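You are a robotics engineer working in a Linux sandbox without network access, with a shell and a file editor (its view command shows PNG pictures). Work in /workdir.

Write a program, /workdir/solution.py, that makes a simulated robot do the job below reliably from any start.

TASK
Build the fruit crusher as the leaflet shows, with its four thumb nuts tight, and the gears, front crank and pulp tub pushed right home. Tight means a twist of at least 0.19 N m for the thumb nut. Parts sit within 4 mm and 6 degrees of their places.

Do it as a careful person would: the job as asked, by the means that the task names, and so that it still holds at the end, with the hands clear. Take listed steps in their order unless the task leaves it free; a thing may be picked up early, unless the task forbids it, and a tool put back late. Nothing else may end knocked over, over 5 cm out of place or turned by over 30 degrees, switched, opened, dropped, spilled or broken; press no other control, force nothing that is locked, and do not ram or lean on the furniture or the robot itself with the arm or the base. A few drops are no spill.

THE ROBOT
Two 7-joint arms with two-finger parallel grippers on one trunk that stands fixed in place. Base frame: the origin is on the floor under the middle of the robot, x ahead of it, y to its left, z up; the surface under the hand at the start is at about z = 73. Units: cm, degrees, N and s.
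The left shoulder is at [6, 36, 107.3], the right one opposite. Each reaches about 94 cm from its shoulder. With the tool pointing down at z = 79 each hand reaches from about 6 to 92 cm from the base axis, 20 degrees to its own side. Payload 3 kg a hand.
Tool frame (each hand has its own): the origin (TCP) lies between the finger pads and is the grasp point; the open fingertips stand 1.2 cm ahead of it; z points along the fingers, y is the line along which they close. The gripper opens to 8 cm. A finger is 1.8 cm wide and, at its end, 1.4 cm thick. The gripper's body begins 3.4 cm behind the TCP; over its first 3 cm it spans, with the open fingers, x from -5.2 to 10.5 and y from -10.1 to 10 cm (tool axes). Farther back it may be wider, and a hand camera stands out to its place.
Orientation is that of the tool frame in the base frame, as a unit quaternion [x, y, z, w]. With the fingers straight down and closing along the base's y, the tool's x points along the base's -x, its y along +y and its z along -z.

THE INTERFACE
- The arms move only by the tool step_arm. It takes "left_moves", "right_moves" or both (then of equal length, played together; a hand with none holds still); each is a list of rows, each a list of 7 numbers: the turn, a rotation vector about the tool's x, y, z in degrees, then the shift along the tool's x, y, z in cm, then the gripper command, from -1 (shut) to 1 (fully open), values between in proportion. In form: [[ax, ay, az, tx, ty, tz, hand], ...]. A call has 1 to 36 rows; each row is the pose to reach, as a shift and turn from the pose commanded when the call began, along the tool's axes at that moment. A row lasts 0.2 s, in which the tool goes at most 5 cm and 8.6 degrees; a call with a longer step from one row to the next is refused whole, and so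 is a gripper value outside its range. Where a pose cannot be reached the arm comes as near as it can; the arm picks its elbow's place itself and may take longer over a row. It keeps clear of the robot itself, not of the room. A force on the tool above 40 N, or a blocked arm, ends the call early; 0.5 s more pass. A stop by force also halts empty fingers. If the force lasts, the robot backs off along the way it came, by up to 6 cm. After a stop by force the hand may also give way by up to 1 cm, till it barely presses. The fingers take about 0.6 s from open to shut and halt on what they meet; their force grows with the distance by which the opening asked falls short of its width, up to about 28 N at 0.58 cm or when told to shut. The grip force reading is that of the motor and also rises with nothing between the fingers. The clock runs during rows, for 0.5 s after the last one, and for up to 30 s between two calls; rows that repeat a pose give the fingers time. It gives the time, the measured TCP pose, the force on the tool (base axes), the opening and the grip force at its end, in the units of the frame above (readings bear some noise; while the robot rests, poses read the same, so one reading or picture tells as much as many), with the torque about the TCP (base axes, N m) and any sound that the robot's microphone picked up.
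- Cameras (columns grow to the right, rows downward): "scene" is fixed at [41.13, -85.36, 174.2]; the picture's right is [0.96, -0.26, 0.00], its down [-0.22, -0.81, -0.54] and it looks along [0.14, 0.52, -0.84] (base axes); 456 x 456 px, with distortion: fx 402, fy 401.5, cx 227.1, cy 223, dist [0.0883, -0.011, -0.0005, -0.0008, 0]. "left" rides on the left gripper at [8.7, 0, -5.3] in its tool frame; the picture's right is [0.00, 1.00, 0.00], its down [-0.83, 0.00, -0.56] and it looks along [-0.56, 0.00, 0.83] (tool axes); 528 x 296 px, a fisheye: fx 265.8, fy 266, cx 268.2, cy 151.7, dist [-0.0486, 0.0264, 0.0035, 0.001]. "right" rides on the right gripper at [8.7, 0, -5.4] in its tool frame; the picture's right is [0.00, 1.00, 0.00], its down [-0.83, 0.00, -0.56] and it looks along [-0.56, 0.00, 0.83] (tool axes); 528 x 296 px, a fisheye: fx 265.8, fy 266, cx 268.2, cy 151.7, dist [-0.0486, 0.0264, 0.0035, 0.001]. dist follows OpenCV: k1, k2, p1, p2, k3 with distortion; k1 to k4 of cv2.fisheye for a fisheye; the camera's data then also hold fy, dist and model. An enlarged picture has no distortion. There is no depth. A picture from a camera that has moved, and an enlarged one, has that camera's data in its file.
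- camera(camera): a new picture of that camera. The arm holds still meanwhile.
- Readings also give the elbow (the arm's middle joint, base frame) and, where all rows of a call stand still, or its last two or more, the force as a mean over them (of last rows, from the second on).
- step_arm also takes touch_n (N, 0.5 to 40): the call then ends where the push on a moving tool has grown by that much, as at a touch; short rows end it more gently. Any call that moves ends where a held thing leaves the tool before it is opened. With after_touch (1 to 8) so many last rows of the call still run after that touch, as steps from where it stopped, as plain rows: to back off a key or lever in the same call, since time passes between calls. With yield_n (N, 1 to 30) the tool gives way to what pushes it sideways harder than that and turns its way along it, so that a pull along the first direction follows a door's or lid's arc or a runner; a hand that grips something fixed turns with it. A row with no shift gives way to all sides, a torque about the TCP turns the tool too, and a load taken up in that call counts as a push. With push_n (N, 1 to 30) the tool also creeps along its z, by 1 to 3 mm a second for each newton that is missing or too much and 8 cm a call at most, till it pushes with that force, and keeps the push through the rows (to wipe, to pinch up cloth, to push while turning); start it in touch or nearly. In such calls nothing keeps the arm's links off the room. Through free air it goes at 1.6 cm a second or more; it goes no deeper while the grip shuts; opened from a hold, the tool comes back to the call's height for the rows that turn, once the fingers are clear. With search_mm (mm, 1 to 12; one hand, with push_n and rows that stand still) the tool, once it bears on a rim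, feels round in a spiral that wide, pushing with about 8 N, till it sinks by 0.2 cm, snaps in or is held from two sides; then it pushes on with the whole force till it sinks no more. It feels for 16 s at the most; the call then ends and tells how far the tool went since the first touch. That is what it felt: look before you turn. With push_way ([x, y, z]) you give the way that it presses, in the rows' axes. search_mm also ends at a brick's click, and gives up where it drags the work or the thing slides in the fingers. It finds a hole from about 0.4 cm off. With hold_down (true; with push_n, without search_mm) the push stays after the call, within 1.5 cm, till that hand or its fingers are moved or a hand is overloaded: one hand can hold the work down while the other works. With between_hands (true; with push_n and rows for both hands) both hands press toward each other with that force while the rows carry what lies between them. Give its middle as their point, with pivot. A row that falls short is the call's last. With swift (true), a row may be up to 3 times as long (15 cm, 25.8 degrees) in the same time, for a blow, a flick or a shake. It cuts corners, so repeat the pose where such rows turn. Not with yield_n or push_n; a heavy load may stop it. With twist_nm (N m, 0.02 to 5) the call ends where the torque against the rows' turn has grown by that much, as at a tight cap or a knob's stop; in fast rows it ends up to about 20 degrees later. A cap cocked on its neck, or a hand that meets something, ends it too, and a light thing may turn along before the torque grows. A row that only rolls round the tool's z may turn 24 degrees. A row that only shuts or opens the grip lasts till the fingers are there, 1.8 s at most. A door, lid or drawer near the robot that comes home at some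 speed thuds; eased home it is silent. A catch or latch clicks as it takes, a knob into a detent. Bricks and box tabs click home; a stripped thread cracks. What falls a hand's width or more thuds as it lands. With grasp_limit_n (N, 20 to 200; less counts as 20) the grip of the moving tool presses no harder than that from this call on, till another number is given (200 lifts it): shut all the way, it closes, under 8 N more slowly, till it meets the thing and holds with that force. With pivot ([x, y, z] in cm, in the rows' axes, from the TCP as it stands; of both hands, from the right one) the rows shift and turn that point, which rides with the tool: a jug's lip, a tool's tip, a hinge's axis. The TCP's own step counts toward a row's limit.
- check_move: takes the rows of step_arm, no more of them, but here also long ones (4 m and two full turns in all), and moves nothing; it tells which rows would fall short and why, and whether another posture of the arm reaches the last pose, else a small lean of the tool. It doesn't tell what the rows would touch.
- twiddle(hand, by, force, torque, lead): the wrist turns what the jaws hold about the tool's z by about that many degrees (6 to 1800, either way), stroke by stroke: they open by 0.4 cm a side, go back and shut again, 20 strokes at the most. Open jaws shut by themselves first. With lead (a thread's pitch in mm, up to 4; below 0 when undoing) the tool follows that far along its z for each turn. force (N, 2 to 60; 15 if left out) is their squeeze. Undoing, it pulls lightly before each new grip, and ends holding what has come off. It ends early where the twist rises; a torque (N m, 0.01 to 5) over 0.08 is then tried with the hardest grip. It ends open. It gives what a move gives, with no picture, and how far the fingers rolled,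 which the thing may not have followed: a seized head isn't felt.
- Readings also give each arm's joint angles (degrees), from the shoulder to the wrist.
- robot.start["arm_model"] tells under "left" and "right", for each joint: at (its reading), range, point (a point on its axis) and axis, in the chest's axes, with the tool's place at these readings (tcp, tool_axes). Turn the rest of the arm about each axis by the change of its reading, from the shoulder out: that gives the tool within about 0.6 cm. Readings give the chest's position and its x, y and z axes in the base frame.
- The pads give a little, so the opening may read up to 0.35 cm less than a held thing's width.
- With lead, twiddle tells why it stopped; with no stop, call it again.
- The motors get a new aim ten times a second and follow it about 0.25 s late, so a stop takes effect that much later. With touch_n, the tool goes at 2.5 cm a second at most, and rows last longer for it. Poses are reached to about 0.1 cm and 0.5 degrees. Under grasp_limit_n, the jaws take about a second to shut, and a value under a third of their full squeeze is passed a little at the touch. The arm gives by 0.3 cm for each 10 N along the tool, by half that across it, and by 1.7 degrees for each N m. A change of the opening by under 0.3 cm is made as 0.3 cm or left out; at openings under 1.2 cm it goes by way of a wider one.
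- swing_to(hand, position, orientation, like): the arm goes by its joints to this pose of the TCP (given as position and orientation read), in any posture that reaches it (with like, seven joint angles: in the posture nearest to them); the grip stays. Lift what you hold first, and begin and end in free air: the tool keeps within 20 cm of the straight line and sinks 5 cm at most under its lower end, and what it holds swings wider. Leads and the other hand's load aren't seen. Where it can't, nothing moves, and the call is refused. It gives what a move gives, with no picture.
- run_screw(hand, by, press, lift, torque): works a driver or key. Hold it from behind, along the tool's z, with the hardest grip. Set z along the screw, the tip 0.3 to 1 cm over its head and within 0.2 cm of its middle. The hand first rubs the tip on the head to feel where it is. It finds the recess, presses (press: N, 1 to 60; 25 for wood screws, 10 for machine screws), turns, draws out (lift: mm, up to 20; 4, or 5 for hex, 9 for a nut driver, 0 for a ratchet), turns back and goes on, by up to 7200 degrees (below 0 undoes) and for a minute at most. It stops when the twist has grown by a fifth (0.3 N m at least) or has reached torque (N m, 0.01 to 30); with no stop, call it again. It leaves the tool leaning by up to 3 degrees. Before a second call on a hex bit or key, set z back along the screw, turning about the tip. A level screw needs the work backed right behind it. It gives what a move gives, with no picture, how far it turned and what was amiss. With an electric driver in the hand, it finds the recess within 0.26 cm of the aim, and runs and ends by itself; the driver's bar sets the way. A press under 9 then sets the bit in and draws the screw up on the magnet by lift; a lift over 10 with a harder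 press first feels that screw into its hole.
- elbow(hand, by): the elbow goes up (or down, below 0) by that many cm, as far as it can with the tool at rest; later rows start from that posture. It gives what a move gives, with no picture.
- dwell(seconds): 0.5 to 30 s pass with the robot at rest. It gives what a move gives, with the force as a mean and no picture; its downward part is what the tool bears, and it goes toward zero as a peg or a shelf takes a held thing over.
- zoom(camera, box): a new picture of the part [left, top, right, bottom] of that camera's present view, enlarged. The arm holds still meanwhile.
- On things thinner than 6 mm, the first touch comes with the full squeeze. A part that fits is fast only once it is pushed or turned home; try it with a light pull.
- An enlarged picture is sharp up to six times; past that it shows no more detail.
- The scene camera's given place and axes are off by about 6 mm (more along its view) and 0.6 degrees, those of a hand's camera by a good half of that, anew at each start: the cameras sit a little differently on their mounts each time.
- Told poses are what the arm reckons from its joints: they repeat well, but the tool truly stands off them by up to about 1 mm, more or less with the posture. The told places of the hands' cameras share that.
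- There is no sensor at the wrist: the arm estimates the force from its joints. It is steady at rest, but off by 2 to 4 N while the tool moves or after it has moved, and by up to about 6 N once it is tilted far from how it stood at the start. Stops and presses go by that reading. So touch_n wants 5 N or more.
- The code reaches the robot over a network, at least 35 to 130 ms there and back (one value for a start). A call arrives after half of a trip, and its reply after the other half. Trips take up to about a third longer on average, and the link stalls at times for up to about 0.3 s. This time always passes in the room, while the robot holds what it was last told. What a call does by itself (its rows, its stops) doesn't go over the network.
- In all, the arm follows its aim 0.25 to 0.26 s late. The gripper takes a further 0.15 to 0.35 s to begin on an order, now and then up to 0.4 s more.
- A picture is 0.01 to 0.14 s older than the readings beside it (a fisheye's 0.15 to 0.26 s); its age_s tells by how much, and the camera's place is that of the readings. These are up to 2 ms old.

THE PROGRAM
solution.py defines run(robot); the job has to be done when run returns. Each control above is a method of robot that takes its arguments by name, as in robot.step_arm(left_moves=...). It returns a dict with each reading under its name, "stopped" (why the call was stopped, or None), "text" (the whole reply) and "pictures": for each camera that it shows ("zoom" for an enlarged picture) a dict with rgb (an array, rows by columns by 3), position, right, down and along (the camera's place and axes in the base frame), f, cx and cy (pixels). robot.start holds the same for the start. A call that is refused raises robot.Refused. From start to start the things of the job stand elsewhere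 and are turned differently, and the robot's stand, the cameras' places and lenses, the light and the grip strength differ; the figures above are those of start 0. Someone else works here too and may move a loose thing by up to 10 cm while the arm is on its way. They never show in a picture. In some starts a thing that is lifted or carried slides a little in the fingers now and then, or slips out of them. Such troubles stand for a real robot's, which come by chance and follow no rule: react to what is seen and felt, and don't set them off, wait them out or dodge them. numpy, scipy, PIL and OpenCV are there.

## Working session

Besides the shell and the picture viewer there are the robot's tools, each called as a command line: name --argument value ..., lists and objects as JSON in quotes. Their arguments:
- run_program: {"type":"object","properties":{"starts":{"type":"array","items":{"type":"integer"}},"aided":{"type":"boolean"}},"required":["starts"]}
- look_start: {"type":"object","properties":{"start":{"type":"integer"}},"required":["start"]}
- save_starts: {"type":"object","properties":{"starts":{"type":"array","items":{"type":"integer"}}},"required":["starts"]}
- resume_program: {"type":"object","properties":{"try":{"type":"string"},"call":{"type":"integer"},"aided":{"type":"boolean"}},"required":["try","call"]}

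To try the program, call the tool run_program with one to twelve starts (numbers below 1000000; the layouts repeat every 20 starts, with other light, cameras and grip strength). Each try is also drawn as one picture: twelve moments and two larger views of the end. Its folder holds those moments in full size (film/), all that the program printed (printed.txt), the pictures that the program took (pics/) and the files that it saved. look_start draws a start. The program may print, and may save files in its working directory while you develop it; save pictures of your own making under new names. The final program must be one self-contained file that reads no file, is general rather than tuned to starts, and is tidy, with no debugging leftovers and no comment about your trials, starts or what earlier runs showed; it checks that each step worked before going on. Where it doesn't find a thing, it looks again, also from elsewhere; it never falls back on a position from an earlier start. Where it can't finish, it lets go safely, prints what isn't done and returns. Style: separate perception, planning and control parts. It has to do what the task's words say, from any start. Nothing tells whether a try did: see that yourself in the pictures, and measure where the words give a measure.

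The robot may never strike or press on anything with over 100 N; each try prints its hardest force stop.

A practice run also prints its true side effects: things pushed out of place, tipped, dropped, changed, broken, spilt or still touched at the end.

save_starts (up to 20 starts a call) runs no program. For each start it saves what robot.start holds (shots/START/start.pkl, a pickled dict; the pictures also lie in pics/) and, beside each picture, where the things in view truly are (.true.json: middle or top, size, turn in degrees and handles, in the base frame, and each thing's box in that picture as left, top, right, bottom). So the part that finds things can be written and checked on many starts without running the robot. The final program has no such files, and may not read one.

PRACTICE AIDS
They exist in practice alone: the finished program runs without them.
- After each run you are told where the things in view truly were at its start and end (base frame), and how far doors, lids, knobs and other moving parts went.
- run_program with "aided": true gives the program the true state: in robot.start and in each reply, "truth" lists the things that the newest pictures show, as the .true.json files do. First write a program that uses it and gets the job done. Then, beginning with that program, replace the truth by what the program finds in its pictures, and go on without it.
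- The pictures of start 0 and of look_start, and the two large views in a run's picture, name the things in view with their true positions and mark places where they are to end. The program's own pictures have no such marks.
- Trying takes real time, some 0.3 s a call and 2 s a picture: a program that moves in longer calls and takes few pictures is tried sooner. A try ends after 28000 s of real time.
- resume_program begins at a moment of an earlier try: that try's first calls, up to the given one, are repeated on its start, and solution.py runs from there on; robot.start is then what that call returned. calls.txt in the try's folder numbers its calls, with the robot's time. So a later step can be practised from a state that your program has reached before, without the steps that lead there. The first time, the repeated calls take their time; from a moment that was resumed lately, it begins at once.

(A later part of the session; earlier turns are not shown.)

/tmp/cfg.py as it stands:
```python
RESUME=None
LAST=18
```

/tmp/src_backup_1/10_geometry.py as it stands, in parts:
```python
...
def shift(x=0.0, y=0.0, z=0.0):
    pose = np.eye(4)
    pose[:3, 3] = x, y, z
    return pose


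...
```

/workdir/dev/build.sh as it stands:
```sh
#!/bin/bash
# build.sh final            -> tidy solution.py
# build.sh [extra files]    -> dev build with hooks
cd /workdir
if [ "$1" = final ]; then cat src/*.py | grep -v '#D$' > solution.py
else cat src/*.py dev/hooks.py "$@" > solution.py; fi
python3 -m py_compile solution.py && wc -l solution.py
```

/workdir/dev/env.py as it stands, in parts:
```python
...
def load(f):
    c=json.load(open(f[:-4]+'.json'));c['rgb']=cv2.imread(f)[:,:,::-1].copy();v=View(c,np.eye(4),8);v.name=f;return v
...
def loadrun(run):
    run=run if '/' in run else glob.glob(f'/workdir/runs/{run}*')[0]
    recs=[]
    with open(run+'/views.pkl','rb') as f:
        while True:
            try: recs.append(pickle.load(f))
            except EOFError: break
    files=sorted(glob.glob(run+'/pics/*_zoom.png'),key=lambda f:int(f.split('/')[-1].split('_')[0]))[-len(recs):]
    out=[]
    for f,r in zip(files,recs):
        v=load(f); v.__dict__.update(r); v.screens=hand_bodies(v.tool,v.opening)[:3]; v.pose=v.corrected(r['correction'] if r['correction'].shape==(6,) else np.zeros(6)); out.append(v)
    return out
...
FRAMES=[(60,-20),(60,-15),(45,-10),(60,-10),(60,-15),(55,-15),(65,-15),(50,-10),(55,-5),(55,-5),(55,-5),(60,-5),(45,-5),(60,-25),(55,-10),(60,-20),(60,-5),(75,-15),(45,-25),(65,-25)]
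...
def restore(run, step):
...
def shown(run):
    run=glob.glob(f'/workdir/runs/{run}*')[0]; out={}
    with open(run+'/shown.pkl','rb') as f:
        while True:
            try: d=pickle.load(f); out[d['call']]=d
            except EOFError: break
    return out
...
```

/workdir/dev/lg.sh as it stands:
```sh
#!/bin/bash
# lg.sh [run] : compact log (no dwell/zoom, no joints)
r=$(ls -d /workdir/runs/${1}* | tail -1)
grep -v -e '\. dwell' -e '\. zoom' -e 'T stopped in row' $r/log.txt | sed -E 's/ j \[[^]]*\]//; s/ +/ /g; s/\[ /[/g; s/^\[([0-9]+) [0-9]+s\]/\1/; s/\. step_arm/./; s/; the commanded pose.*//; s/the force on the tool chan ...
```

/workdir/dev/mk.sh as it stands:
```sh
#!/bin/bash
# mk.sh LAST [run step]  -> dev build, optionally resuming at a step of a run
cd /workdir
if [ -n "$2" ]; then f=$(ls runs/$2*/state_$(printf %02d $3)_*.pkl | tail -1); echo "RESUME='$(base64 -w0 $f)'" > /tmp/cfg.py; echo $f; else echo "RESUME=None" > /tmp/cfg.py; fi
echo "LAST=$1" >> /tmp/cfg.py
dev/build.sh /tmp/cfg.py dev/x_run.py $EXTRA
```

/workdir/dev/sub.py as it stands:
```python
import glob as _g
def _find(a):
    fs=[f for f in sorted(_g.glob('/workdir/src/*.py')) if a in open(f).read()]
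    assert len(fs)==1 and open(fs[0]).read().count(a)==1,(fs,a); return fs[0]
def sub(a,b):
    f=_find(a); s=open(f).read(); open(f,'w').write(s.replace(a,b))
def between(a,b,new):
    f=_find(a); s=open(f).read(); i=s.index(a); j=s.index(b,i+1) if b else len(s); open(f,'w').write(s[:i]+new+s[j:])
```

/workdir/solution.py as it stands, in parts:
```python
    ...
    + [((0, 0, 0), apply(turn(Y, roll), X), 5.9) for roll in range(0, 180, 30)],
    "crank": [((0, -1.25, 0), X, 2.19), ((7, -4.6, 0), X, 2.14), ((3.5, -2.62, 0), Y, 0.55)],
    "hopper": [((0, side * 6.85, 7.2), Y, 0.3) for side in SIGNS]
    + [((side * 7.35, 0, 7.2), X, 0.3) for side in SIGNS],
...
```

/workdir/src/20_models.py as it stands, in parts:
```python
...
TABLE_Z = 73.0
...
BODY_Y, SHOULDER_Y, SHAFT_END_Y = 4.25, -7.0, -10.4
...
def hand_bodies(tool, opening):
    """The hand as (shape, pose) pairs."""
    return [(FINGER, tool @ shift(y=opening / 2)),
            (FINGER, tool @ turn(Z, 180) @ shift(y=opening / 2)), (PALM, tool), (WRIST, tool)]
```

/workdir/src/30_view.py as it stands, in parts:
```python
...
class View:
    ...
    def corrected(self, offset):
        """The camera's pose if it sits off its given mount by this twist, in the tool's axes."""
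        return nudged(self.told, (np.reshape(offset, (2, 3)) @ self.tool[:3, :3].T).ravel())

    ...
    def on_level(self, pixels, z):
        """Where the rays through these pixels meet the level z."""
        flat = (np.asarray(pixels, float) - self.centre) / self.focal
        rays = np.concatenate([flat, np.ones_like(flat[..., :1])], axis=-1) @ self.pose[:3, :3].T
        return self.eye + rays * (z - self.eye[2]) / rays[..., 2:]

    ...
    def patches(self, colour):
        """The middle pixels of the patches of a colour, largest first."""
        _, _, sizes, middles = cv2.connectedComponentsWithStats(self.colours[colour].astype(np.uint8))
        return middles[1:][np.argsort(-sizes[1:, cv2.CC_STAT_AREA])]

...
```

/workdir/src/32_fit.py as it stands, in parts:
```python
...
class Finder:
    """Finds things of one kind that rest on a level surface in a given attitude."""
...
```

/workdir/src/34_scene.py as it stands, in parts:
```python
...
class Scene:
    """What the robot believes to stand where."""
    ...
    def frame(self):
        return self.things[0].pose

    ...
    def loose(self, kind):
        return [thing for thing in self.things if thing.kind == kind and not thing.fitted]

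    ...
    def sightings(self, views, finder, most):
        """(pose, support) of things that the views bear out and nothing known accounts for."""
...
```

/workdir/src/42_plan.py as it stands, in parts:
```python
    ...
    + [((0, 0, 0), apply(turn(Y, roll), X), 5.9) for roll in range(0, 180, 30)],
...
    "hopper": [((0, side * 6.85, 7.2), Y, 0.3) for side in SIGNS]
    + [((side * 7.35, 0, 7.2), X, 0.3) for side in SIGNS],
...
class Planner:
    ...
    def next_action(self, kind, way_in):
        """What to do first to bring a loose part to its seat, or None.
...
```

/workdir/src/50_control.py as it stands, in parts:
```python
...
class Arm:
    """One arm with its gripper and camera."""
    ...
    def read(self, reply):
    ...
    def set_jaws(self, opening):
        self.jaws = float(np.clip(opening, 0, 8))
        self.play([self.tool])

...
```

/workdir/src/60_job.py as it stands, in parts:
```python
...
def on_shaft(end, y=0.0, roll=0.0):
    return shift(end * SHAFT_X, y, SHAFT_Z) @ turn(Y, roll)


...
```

```bash
cd /workdir && grep -n '"crank": \[((0, -1.25' src/42_plan.py; cat > /tmp/e.py <<'EOF'
exec(open('/workdir/dev/sub.py').read())
sub('''    "crank": [((0, -1.25, 0), X, 2.19), ((7, -4.6, 0), X, 2.14), ((3.5, -2.62, 0), Y, 0.55)],
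''','''    "crank": [((0, -1.25, 0), X, 2.19), ((0, -1.45, 0), Y, 2.9), ((7, -5.12, 0), Y, 5.55)]
    + [((7, y, 0), X, 2.14) for y in (-3.8, -4.6, -6)]
    + [((x, -2.62, 0), Y, 0.55) for x in (2.3, 3.5, 4.7)],
''')
EOF
python3 /tmp/e.py
cat > /tmp/t2.py <<'EOF'
exec(open('/workdir/dev/env.py').read())
b=restore('030_start146',15); t=b.scene.loose('crank')[0]
t.pose=[d for d in shown('030_start146').values() if d['txt'].startswith('made')][-1]['items'][0][1]
entry = on_shaft(-1, SHAFT_END_Y, -7.5)
t0=time.time()
a=b.planner.next_action('crank',[b.scene.frame@p for p in [shift(y=-1.1) @ entry, shift(y=1.7) @ entry]])
print(time.time()-t0, a and (a.cost,a.arm.side,a.grip.width,a.grip.pose[:3,3],a.goal[-1][:3,3]))
EOF
python3 /tmp/t2.py; cat dev/fake.py dev/t_fallen.py
```

```text
89:    "crank": [((0, -1.25, 0), X, 2.19), ((7, -4.6, 0), X, 2.14), ((3.5, -2.62, 0), Y, 0.55)],
5.551091432571411 (np.float64(6.3233203947743295), 'right', 2.14, array([ 7.00353505, -3.7556624 ,  0.32698881]), array([49.91253875,  3.91389799, 74.13581508]))
# offline kinematic dry run: fake.py K... (layouts)
exec(open('/workdir/dev/env.py').read())
OUT=[]
def note(*a):
    if a[0]=='action': OUT.append(f"{a[2][0].upper()}{a[5]:.1f}"+('' if a[6]=='direct' else '~' if a[1]=='Move' else '>'))
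B=[None]
def play(arm,poses,**o):
    b=B[0]; J,room=arm.kinematics.solve(poses)
    if room.min()<0: OUT.append(f'[unreach {int((room<0).sum())}/{len(poses)}{"END" if room[-1]<0 else ""}]')
    jump=np.abs(np.diff(np.vstack([arm.joints,J])[np.r_[True,room>0]],axis=0))
    if len(jump) and jump.max()>60: OUT.append(f'[jump j{jump.max(0).argmax()+1} {jump.max():.0f}]')
    if 'touch_n' not in o and len(poses)>2:
        ob=Obstacles(b.scene.level,b.scene.bodies(b.load))
        c=[ob.clearance(hand_bodies(p,max(arm.jaws,arm.opening)),1) for p in poses]
        if min(c[1:])<0: OUT.append(f'[hit {min(c):.1f}@{int(np.argmin(c))}/{len(c)}]')
    arm.tool,arm.joints,arm.stopped=poses[-1],J[-1],''
    arm.opening=max(arm.jaws,b.grip.width if b.load else getattr(b,'_w',0))
Arm.play=play
Arm.picture=lambda *a:1
Arm.raise_elbow=lambda a:None
Arm.unwind=lambda a:None
def screw(a,*x): a.jaws=a.opening=3.85; return True
Arm.screw=screw
class Dry(Builder):
    def locate(s,*a): return True
    def measure_load(s,*a): pass
    def measure_frame(s,*a): pass
    def inspect(s,t,*a): return inverse(s.scene.frame)@t.pose
    def pick(s,m):
        s.use(m.arm); s._w=m.grip.width; Builder.pick(s,m); s._w=0
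    def set_down(s,goal):
        s.extra.append((s.load.shape,goal[-1],(255,0,255))); t=s.load; Builder.set_down(s,goal)
        if t.kind in ('block','nut'):
            sl=slant(t.kind,t.pose); want=0 if sl<45 else 180 if sl>135 else 90 if t.kind=='block' else 76
            if abs(sl-want)>2:
                m=t.middle; p=turn(unit(np.cross(Z,t.pose[:3,2])),want-sl)@t.pose; p[:3,3]=m; t.pose=shift(z=s.scene.level-bounds(t.shape,p)[0][2])@p; OUT.append(f'({sl:.0f})')
    def shove(s,st,force=0):
        OUT.append('s'+(f'{st.arm.side[0].upper()}{st.cost:.1f}' if st else '?')); 
        if st: s.scene.things.remove(st.thing)
        try: Builder.shove(s,st,0)
        finally:
            if st: s.scene.things.append(st.thing)
        return 0,True
    def square_up(s,st):
        t=st.thing; tool=s.scene.frame@st.path[-1]; s.pinch(st)
        ax=[a for a in t.pose[:3,:3].T[::-1] if abs(a[2])<.3][0]
        d=wrap(heading(tool[:3,1])-heading(ax),90); m=t.middle; t.pose=turn(Z,d)@t.pose; t.pose[:3,3]=m
    def shaft_roll(s,end):
        s.use(s.right)
        if not s.look(apply(s.scene.frame,[end*SHAFT_X,-9.5,SHAFT_Z]),19,4,60,-5): OUT.append('[no shaft view]')
        return -7.5
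    def read_bore(s,g):
        s.use(s.right); g.bore_known=True
        if abs(g.pose[1,1])>0.3 and g.pose[1,1]<0: g.pose=g.pose@turn(Y,30)
if __name__=='__main__':
  ims=[]
  for k in map(int,sys.argv[1:]):
    b=restore(srun(k),1); b.__class__=Dry; B[0]=b; b.extra=[]; t0=time.time(); line=[]
    for n,(name,f,*a) in list(enumerate(b.steps()))[1:]:
        OUT.clear()
        try: f(*a)
        except Setback as e:
            OUT.append(f'FAIL({e})'); b.load=None
        line.append(name.split()[-1][:3]+':'+','.join(OUT))
    print(k,f'{time.time()-t0:.0f}s',' '.join(line),flush=True)
    cv2.imwrite(f'/tmp/dry_{k:02d}.png',topmap(restore(srun(k),1),b.extra,str(k)))
def upto(k,n):
    b=restore(srun(k),1); b.__class__=Dry; B[0]=b; b.extra=[]
    for name,f,*a in b.steps()[1:n]:
        try: f(*a)
        except Setback as e: b.load=None
    return b
__name__='x'
exec(open('/workdir/dev/fake.py').read())
rng=np.random.default_rng(int(sys.argv[1]))
for k in rng.choice(20,4,replace=False):
  for n,kind,atts in ((4,'block',RESTS['block'][1:]),(12,'nut',RESTS['nut'][1:]),(14,'gear',RESTS['gear'][:1])):
    b0=upto(k,n); import copy
    for ai,att in enumerate(atts):
        b=b0; B[0]=b
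        saved=[(t,t.pose,t.fitted) for t in b.scene.things]; sa=[(a,a.tool,a.joints) for a in (b.left,b.right)]; arm=b.arm
        t=b.scene.loose(kind)[0]
        ob=Obstacles(b.scene.level,b.scene.bodies(t))
        while True:
            p=b.scene.frame@shift(rng.uniform(-20,20),rng.uniform(-30,25))@turn(Z,rng.uniform(0,360))@shift(z=-bounds(t.shape,att)[0][2])@att
            if ob.clearance([(t.shape,p)],1,False)>0.1 and np.abs(apply(inverse(b.scene.frame),p[:3,3])[:2]).max()>11: break
        t.pose=p; OUT.clear(); name,f,*a=b.steps()[n]; t0=time.time()
        try: f(*a)
        except Setback as e: OUT.append(f'FAIL({e})'); b.load=None
        print(k,kind,ai,apply(inverse(b.scene.frame),p[:3,3]).round(0),f'{time.time()-t0:.0f}s',','.join(OUT),flush=True)
        for t,p,fi in saved: t.pose,t.fitted=p,fi
        for a,tl,j in sa: a.tool,a.joints=tl,j
        b.arm=arm
```

```bash
cd /workdir; (python3 dev/fake.py 1 6 17 > /tmp/d1.txt 2>&1 & python3 dev/fake.py 5 14 18 > /tmp/d2.txt 2>&1; wait); cat /tmp/d1.txt /tmp/d2.txt; ls runs/030_start145/ | grep state; ls runs/030_start146/ | grep state | tail -3; for r in runs/030_*; do echo $r $(grep -m40 'step_arm' $r/log.txt | head -0) $(grep 'step_arm' $r/log.txt | sed -E 's/.* g ([0-9.]+) j.*/\1/' | sort -n | tail -1); done
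```

```text
1 10s blo:R-0.7 blo:L0.5 blo:R2.0 blo:R2.3 rol:R7.9 rol:R8.1 bar:R4.3 bar:R6.6 nut:R-2.8 nut:L-2.1 nut:R-1.4 nut:R0.3 gea:R9.1,sR1.3 gea:R9.8,sR1.7 cra:R7.1,sR0.6 dow: hop:L-2.7 tub:L-0.3,sL1.4
6 17s blo:L-2.9 blo:R-0.3 blo:R0.8 blo:L1.9 rol:R7.7 rol:R7.8 bar:R3.2 bar:R4.1~,R0.4 nut:R-2.4 nut:L-2.2 nut:R-0.9 nut:R0.9 gea:R8.8,sR1.3 gea:R9.5,sR1.7 cra:R5.5,sR0.6 dow: hop:L-2.6 tub:L-0.2,sL1.4
17 18s blo:L0.5 blo:R0.6 blo:L2.7~,R-0.6 blo:R4.4~,R4.8 rol:R8.0 rol:R10.1 bar:R5.7 bar:R2.1>,sR2.1,R8.4 nut:R1.3 nut:L-2.3 nut:R-1.4 nut:R-0.6 gea:R8.6,sR1.3 gea:R9.3,sR1.7 cra:R6.1,sR0.6 dow: hop:L-0.8 tub:L-0.1,sL0.8
5 22s blo:R-1.4 blo:L0.5 blo:L4.0 blo:L3.2~,R0.3 rol:R8.4 rol:R8.6 bar:R3.5 bar:L3.9~,R4.8 nut:R-2.2 nut:R-1.7 nut:R-1.5 nut:R0.1 gea:R8.5,sR1.3 gea:R9.2,sR1.7 cra:R7.2,sR0.6 dow: hop:L-3.6 tub:L1.5~,L-0.4,sL1.4
14 21s blo:R-2.2 blo:R-0.1 blo:L1.0 blo:L5.5~,L-1.3 rol:R7.0 rol:R7.1 bar:R4.4 bar:R3.4~,L-0.3 nut:L-4.0 nut:R-1.7 nut:L-0.6 nut:R-1.5 gea:R8.2,sR1.3 gea:R8.9,sR1.7 cra:L6.5,sR0.6 dow: hop:L-3.4 tub:L-1.1,sL1.4
18 26s blo:R-1.4 blo:R-1.0 blo:L4.4 blo:R3.2~,R-1.3 rol:R8.5 rol:R8.9 bar:L4.7 bar:L0.7>,sL0.7,R5.7~,L2.5 nut:R-1.2 nut:R-0.8 nut:R-0.1 nut:L1.4 gea:R10.3,sR1.3 gea:R10.1,sR1.7 cra:R3.1~,R2.3,sR0.6 dow: hop:R-1.7 tub:L2.6,sL1.4
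state_00_0.pkl
state_01_79.pkl
state_02_105.pkl
state_03_150.pkl
state_04_197.pkl
state_05_241.pkl
state_06_267.pkl
state_07_292.pkl
state_08_315.pkl
state_09_362.pkl
state_10_390.pkl
state_11_414.pkl
state_12_439.pkl
state_13_463.pkl
state_14_503.pkl
state_15_539.pkl
state_16_573.pkl
state_17_590.pkl
state_18_614.pkl
state_13_437.pkl
state_14_476.pkl
state_15_512.pkl
runs/030_start141 30.6
runs/030_start143 26.6
runs/030_start145 40.8
runs/030_start146 43.7
runs/030_start148 42.8
runs/030_start150 42.7
runs/030_start154 39.9
runs/030_start155 30.9
```

```bash
cd /workdir && cat > /tmp/x.py <<'EOF'

_screw = Arm.screw
_n = [0]
def screw(arm, *a):
    ok = _screw(arm, *a)
    sign = (1, -1)[_n[0] % 2]; _n[0] += 1
    w = arm.jaws
    arm.set_jaws(0)
    out = []
    for k in range(14):
        r = arm.robot.step_arm(**{f"{arm.side}_moves": [[0, 0, sign * 1.0, 0, 0, 0, -1]] * 2}); arm.read(r)
        out.append(round(r[f"{arm.side}_moment"][2], 3))
    print('tight', ok, sign, r[f"{arm.side}_grasp_force"], out)
    arm.set_jaws(w)
    return ok
Arm.screw = screw
EOF
EXTRA=/tmp/x.py dev/mk.sh 10 030_start143 9; grep -n -A12 -m1 'twiddle' runs/030_start143/log.txt | cut -c1-260
```

```text
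runs/030_start143/state_09_301.pkl
2386 solution.py
485:[321 630s]   . twiddle l 0  {'by': 1260, 'force': 15, 'torque': 0.36, 'lead': 1.5} p [68.52 -4.41 90.39] F [ 0.6 -0.8 -0.4] M [0.11 0.03 0.2 ] w 4.05 g 0.0 j [   5   54   42   74  -36   65 -191] 
486-[321 630s]     T fingers rolled: 1140.0 | strokes: 7
487-[322 672s]   . twiddle l 0  {'by': 1260, 'force': 15, 'torque': 0.36, 'lead': 1.5} p [68.55 -4.48 90.18] F [ 0.2 -1.1  0.4] M [0.06 0.2  0.21] w 3.96 g 0.1 j [   6   54   40   73  -34   65 -192] 
488-[322 672s]     T fingers rolled: 900.0 | strokes: 6
489-[323 696s]   . twiddle l 0  {'by': 1260, 'force': 15, 'torque': 0.36, 'lead': 1.5} p [68.56 -4.36 90.19] F [-0.5  0.6  0.1] M [-0.06  0.05  0.06] w 3.85 g 0.1 j [ 17  48  22  74 -18  62 -87] the twist at the wrist rose to the torque asked for
490-[323 696s]     T fingers rolled: 125.0 | strokes: 4 | stopped: the twist at the wrist rose to the torque asked for
491-[324 727s]   . twiddle l 0  {'by': 1260, 'force': 15, 'torque': 0.36, 'lead': 1.5} p [68.51 -4.39 90.24] F [ 1.7 -0.9  1.5] M [0.21 0.4  0.1 ] w 3.85 g 0.2 j [ 22  47  15  75 -12  60 -48] the twist at the wrist rose to the torque asked for
492-[324 727s]     T fingers rolled: 136.0 | strokes: 5 | stopped: the twist at the wrist rose to the torque asked for
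493-[325 728s]   . step_arm l 8 [ 0.    0.    0.    0.    0.   -7.5  -0.04]  p [68.62 -4.37 97.75] F [-0.6 -1.1  1.5] M [ 0.09 -0.01  0.06] w 3.85 g 0.1 j [ 22  42  16  71 -11  68 -49] 
494-[326 729s]   . dwell r 0  {'seconds': 0.5} p [ 20.01 -75.92 111.71] F [-0.3  0.4 -2.3] M [-0.15 -0.06 -0.09] w 2.46 g 0.1 j [-54 -24 -14 136  -6  68  -5] 
495-[327 730s]   . zoom l 
496-[327 730s] frame [-0.    0.   -0.03  0.   -0.09  0.01] 0.794
497-[327 730s] inspect nut [ 8.5   5.57 15.03 -0.06  0.14 -0.  ] 0.804
```

resume_program --try "030_start143" --call 301 --aided true

```text
start 143: the program ran to its end; ended at 1110 s after 98 calls; force stops 0; side effects: none; picture: runs/032_start143/film.png
truly, at the start (base frame, cm): bearing block middle [59.2, 22.9, 74.3], turned 67.0 degrees; bearing block middle [36.6, 13.3, 74.3], turned -50.0 degrees; bearing block middle [77.5, 17.6, 74.3], turned 11.0 degrees; bearing block middle [59.5, 2.5, 74.3], turned -143.0 degrees; fluted roller middle [56.1, -39.7, 76.6], turned 1.0 degrees; gear middle [42.6, -43.2, 77.1], turned -15.0 degrees; keeper bar middle [39.9, -4.4, 73.5], turned -17.0 degrees; fluted roller middle [64.5, -39.6, 76.6], turned -179.0 degrees; gear middle [41.2, -48.4, 77.1], turned -15.0 degrees; keeper bar middle [44.1, -24.0, 73.5], turned -108.0 degrees; crank middle [42.5, -33.9, 74.1], turned 8.0 degrees; hopper middle [75.2, 34.6, 76.9], turned 13.0 degrees; pulp tub middle [64.4, 10.9, 75.5], turned -87.0 degrees; thumb nut middle [52.2, 29.4, 74.6], turned 1.0 degrees; thumb nut middle [43.4, 26.7, 74.6], turned -14.0 degrees; thumb nut middle [48.2, 17.7, 74.6], turned -114.0 degrees
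truly, at the end (base frame, cm): bearing block middle [62.6, -4.4, 84.2], turned 90.0 degrees; bearing block middle [57.4, -4.4, 84.2], turned -90.0 degrees; bearing block middle [62.6, -15.7, 84.2], turned 90.0 degrees; bearing block middle [57.4, -15.7, 84.2], turned -90.0 degrees; fluted roller middle [57.4, -11.7, 84.5], turned 0.0 degrees; gear middle [42.6, -43.2, 77.1], turned -15.0 degrees; keeper bar middle [60.0, -4.4, 86.0], turned -90.0 degrees; fluted roller middle [62.7, -11.6, 84.5], turned 0.0 degrees; gear middle [41.2, -48.4, 77.1], turned -15.0 degrees; keeper bar middle [60.0, -15.6, 86.0], turned -90.0 degrees; crank middle [42.5, -33.9, 74.1], turned 8.0 degrees; hopper middle [75.2, 34.6, 76.9], turned 13.0 degrees; pulp tub middle [64.4, 10.9, 75.5], turned -87.0 degrees; thumb nut middle [68.5, -4.4, 88.1], turned -29.0 degrees; thumb nut middle [51.5, -4.4, 88.1], turned -20.0 degrees; thumb nut middle [48.2, 17.7, 74.6], turned -114.0 degrees
tight True 1 26.0 [0.43, 0.41, 0.48, 0.4, 0.45, 0.49, 0.58, 0.5, 0.41, 0.5, 0.4, 0.69, 0.42, 0.37]
tight True -1 26.6 [-0.3, -0.47, -0.51, -0.24, -0.21, -0.35, -0.43, -0.56, -0.45, -0.36, -0.24, -0.18, -0.17, -0.17]
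```

```bash
cd /workdir; dev/lg.sh 032 200 | grep -A10 -m1 twiddle; cat > /tmp/t4.py <<'EOF'
exec(open('/workdir/dev/env.py').read())
for run in sorted(glob.glob('/workdir/runs/030_*')+glob.glob('/workdir/runs/029_*')):
    recs=[]
    with open(run+'/views.pkl','rb') as f:
        recs=[pickle.load(f) for _ in range(2)]
    files=sorted(glob.glob(run+'/pics/*_zoom.png'),key=lambda f:int(f.split('/')[-1].split('_')[0]))[:2]
    V=[]
    for f,r in zip(files,recs):
        v=load(f); v.__dict__.update(r); v.screens=hand_bodies(v.tool,v.opening)[:3]; v.pose=v.corrected(np.zeros(6)); V.append(v)
    k=int(run.split('start')[1])
    print(k,FRAMES[k%20],[V[0].on_level(p,TABLE_Z+8)[:2].round(0) for p in V[0].patches('green')[:2]],[(p[:2,3].round(1),round(float(r),2)) for p,r in Scene().sightings([V[1]],Finder('frame'),1)],flush=True)
EOF
python3 /tmp/t4.py
```

```text
321 . twiddle l 0 {'by': 1260, 'force': 15, 'torque': 0.34, 'lead': 1.5} p [68.5 -4.41 90.18] F [0.3 0.3 1.1] w 3.85 g 0.0 
321 T fingers rolled: 1140.0 | strokes: 7
322 . l 1 [0. 0. 0. -0.02 0.03 0.1 -0.04] {'touch_n': 10} p [68.45 -4.36 90.06] F [0.4 -0.2 0.8] w 3.85 g 0.1 
323 . twiddle l 0 {'by': 1260, 'force': 15, 'torque': 0.34, 'lead': 1.5} p [68.56 -4.37 89.78] F [-0.4 -1.2 -0.2] w 3.87 g 0.0 
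323 T fingers rolled: 900.0 | strokes: 6
324 . l 1 [0. 0. 0. -0.01 0.1 -0.17 -0.03] {'touch_n': 10} p [68.49 -4.44 89.86] F [0.3 -1.1 -0.6] w 3.87 g 0.0 
325 . twiddle l 0 {'by': 1260, 'force': 15, 'torque': 0.34, 'lead': 1.5} p [68.5 -4.42 89.94] F [1. 0.3 -0.8] w 3.83 g 0.0 the twist at the wrist rose to the torque asked for
325 T fingers rolled: 131.0 | strokes: 3 | stopped: the twist at the wrist rose to the torque asked for
326 . l 1 [0. 0. 0. -0.02 -0.03 -0.01 -0.04] {'touch_n': 10} p [68.5 -4.42 89.94] F [1. 0.3 -0.8] w 3.83 g 0.0 
327 . twiddle l 0 {'by': 1260, 'force': 15, 'torque': 0.34, 'lead': 1.5} p [68.51 -4.28 90.04] F [0.1 0. 0. ] w 3.96 g 0.0 
327 T fingers rolled: 283.0 | strokes: 10
120 (60, -20) [array([ 62., -21.]), array([ 44., -36.])] [(array([ 60.1, -19.7]), 0.71)]
121 (60, -15) [array([ 63., -15.]), array([107., -29.])] [(array([ 60.4, -15.3]), 0.69)]
123 (60, -10) [array([ 62., -10.]), array([ 41., -30.])] [(array([ 59.9, -10.4]), 0.72)]
124 (60, -15) [array([ 63., -16.]), array([ 42., -35.])] [(array([ 60. , -15.6]), 0.73)]
125 (55, -15) [array([ 57., -15.]), array([101., -36.])] [(array([ 55.2, -15.1]), 0.71)]
126 (65, -15) [array([ 67., -15.]), array([ 48., -29.])] [(array([ 64.7, -14.8]), 0.68)]
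127 (50, -10) [array([51., -9.]), array([103., -30.])] [(array([50.2, -9.9]), 0.68)]
128 (55, -5) [array([57., -4.]), array([108.,  -9.])] [(array([55.3, -5.4]), 0.7)]
130 (55, -5) [array([56., -4.]), array([102., -23.])] [(array([54.8, -5.3]), 0.71)]
133 (60, -25) [array([ 62., -27.]), array([ 45., -42.])] [(array([ 59.9, -24.8]), 0.52)]
134 (55, -10) [array([ 56., -10.]), array([103., -27.])] [(array([ 54.6, -10.6]), 0.65)]
135 (60, -20) [array([ 62., -20.]), array([ 44., -36.])] [(array([ 59.7, -19.4]), 0.71)]
141 (60, -15) [array([ 62., -16.]), array([105., -29.])] [(array([ 60. , -15.9]), 0.65)]
143 (60, -10) [array([63., -9.]), array([ 41., -30.])] [(array([ 60.1, -10.1]), 0.66)]
145 (55, -15) [array([ 57., -15.]), array([105., -37.])] [(array([ 55.3, -15.2]), 0.7)]
146 (65, -15) [array([ 68., -15.]), array([ 48., -30.])] [(array([ 64.8, -15.2]), 0.67)]
148 (55, -5) [array([57., -4.]), array([ 48., -21.])] [(array([55.1, -4.8]), 0.7)]
150 (55, -5) [array([57., -3.]), array([102., -22.])] [(array([54.9, -4.7]), 0.78)]
154 (55, -10) [array([58., -9.]), array([ 38., -28.])] [(array([55.5, -9.9]), 0.69)]
155 (60, -20) [array([ 63., -21.]), array([ 44., -37.])] [(array([ 60.6, -20.2]), 0.67)]
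```

```bash
cd /workdir && dev/lg.sh 032 200 | grep -E 'twiddle|fingers rolled|=====|inspect' | cut -c1-170; for r in runs/030_*; do echo $r $(grep 'fingers rolled' $r/log.txt | sed -E 's/.*rolled: ([0-9]+)\.0 \| strokes: ([0-9]+)( \| stopped.*)?/\1\3/; s/ \| stopped.*/T/' | tr '\n' ' '); done; grep -i -m3 -A3 twiddle runs/032_start143/calls.txt | cut -c1-300
```

```text
301 ===== 9 rear left thumb nut
321 . twiddle l 0 {'by': 1260, 'force': 15, 'torque': 0.34, 'lead': 1.5} p [68.5 -4.41 90.18] F [0.3 0.3 1.1] w 3.85 g 0.0 
321 T fingers rolled: 1140.0 | strokes: 7
323 . twiddle l 0 {'by': 1260, 'force': 15, 'torque': 0.34, 'lead': 1.5} p [68.56 -4.37 89.78] F [-0.4 -1.2 -0.2] w 3.87 g 0.0 
323 T fingers rolled: 900.0 | strokes: 6
325 . twiddle l 0 {'by': 1260, 'force': 15, 'torque': 0.34, 'lead': 1.5} p [68.5 -4.42 89.94] F [1. 0.3 -0.8] w 3.83 g 0.0 the twist at the wrist rose to the torque asked
325 T fingers rolled: 131.0 | strokes: 3 | stopped: the twist at the wrist rose to the torque asked for
327 . twiddle l 0 {'by': 1260, 'force': 15, 'torque': 0.34, 'lead': 1.5} p [68.51 -4.28 90.04] F [0.1 0. 0. ] w 3.96 g 0.0 
327 T fingers rolled: 283.0 | strokes: 10
329 . twiddle l 0 {'by': 1260, 'force': 15, 'torque': 0.34, 'lead': 1.5} p [68.51 -4.27 89.92] F [0.2 -0.5 0.3] w 3.87 g 0.1 the twist at the wrist rose to the torque ask
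329 T fingers rolled: 1.0 | strokes: 2 | stopped: the twist at the wrist rose to the torque asked for
348 inspect nut [8.51 5.59 15.07 -0.01 -0.14 -0. ] 0.76
348 ===== 10 front left thumb nut
372 . twiddle r 0 {'by': 1260, 'force': 15, 'torque': 0.34, 'lead': 1.5} p [51.47 -4.43 90.2 ] F [-0.2 -0.5 0.3] w 3.96 g 0.0 
372 T fingers rolled: 960.0 | strokes: 6
374 . twiddle r 0 {'by': 1260, 'force': 15, 'torque': 0.34, 'lead': 1.5} p [51.48 -4.43 89.92] F [0. 0.3 -0.7] w 3.85 g 0.1 
374 T fingers rolled: 910.0 | strokes: 6
376 . twiddle r 0 {'by': 1260, 'force': 15, 'torque': 0.34, 'lead': 1.5} p [51.45 -4.46 89.63] F [0. -0.5 -0.2] w 3.85 g 0.0 the twist at the wrist rose to the torque ask
376 T fingers rolled: 300.0 | strokes: 5 | stopped: the twist at the wrist rose to the torque asked for
378 . twiddle r 0 {'by': 1260, 'force': 15, 'torque': 0.34, 'lead': 1.5} p [51.49 -4.47 89.71] F [-0.8 1.8 -2.1] w 3.85 g 0.0 the twist at the wrist rose to the torque as
378 T fingers rolled: 137.0 | strokes: 5 | stopped: the twist at the wrist rose to the torque asked for
397 inspect nut [-8.49 5.69 14.92 0.06 0.09 0.15] 0.764
runs/030_start141 1000 900 415T 160T 980 900 293T 387T 990 930 263T 388T 980 890 415T 161T
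runs/030_start143 1140 900 125T 136T 960 900 293T 233T 1010 900 599 250T 801 220T 502T 214T 1040 900 255T 485T
runs/030_start145 1030 900 222T 1T 960 900 318T 94T 1020 900 252T 1T 970 900 299T 402T
runs/030_start146 1000 890 274T 2T 1160 900 125T 169T 1010 900 270T 267T 980 900 326T 681T
runs/030_start148 1110 900 146T 1T 1140 900 117T 208T 1130 900 131T 450T 960 900 300T 93T
runs/030_start150 1050 900 255T 343T 990 900 274T 135T 1150 900 125T 820 260T 1T 1150 720 540T 48T 1T
runs/030_start154 1150 900 436T 1T 960 900 299T 128T 980 900 299T 222T 970 900 336T 138T
runs/030_start155 1010 900 267T 1T 970 900 336T 800 536 364T 141T 239T 1020 900 241T 291T 990 890 299T 1T
321 638.7 s twiddle
322 639.5 s step_arm
323 701.6 s twiddle
324 702.4 s step_arm
325 727.4 s twiddle
326 728.2 s step_arm
327 790.6 s twiddle
328 791.4 s step_arm
```

```bash
cd /workdir && dev/mk.sh 18 && cp -r src /tmp/src_bak3
```

```text
2370 solution.py
```

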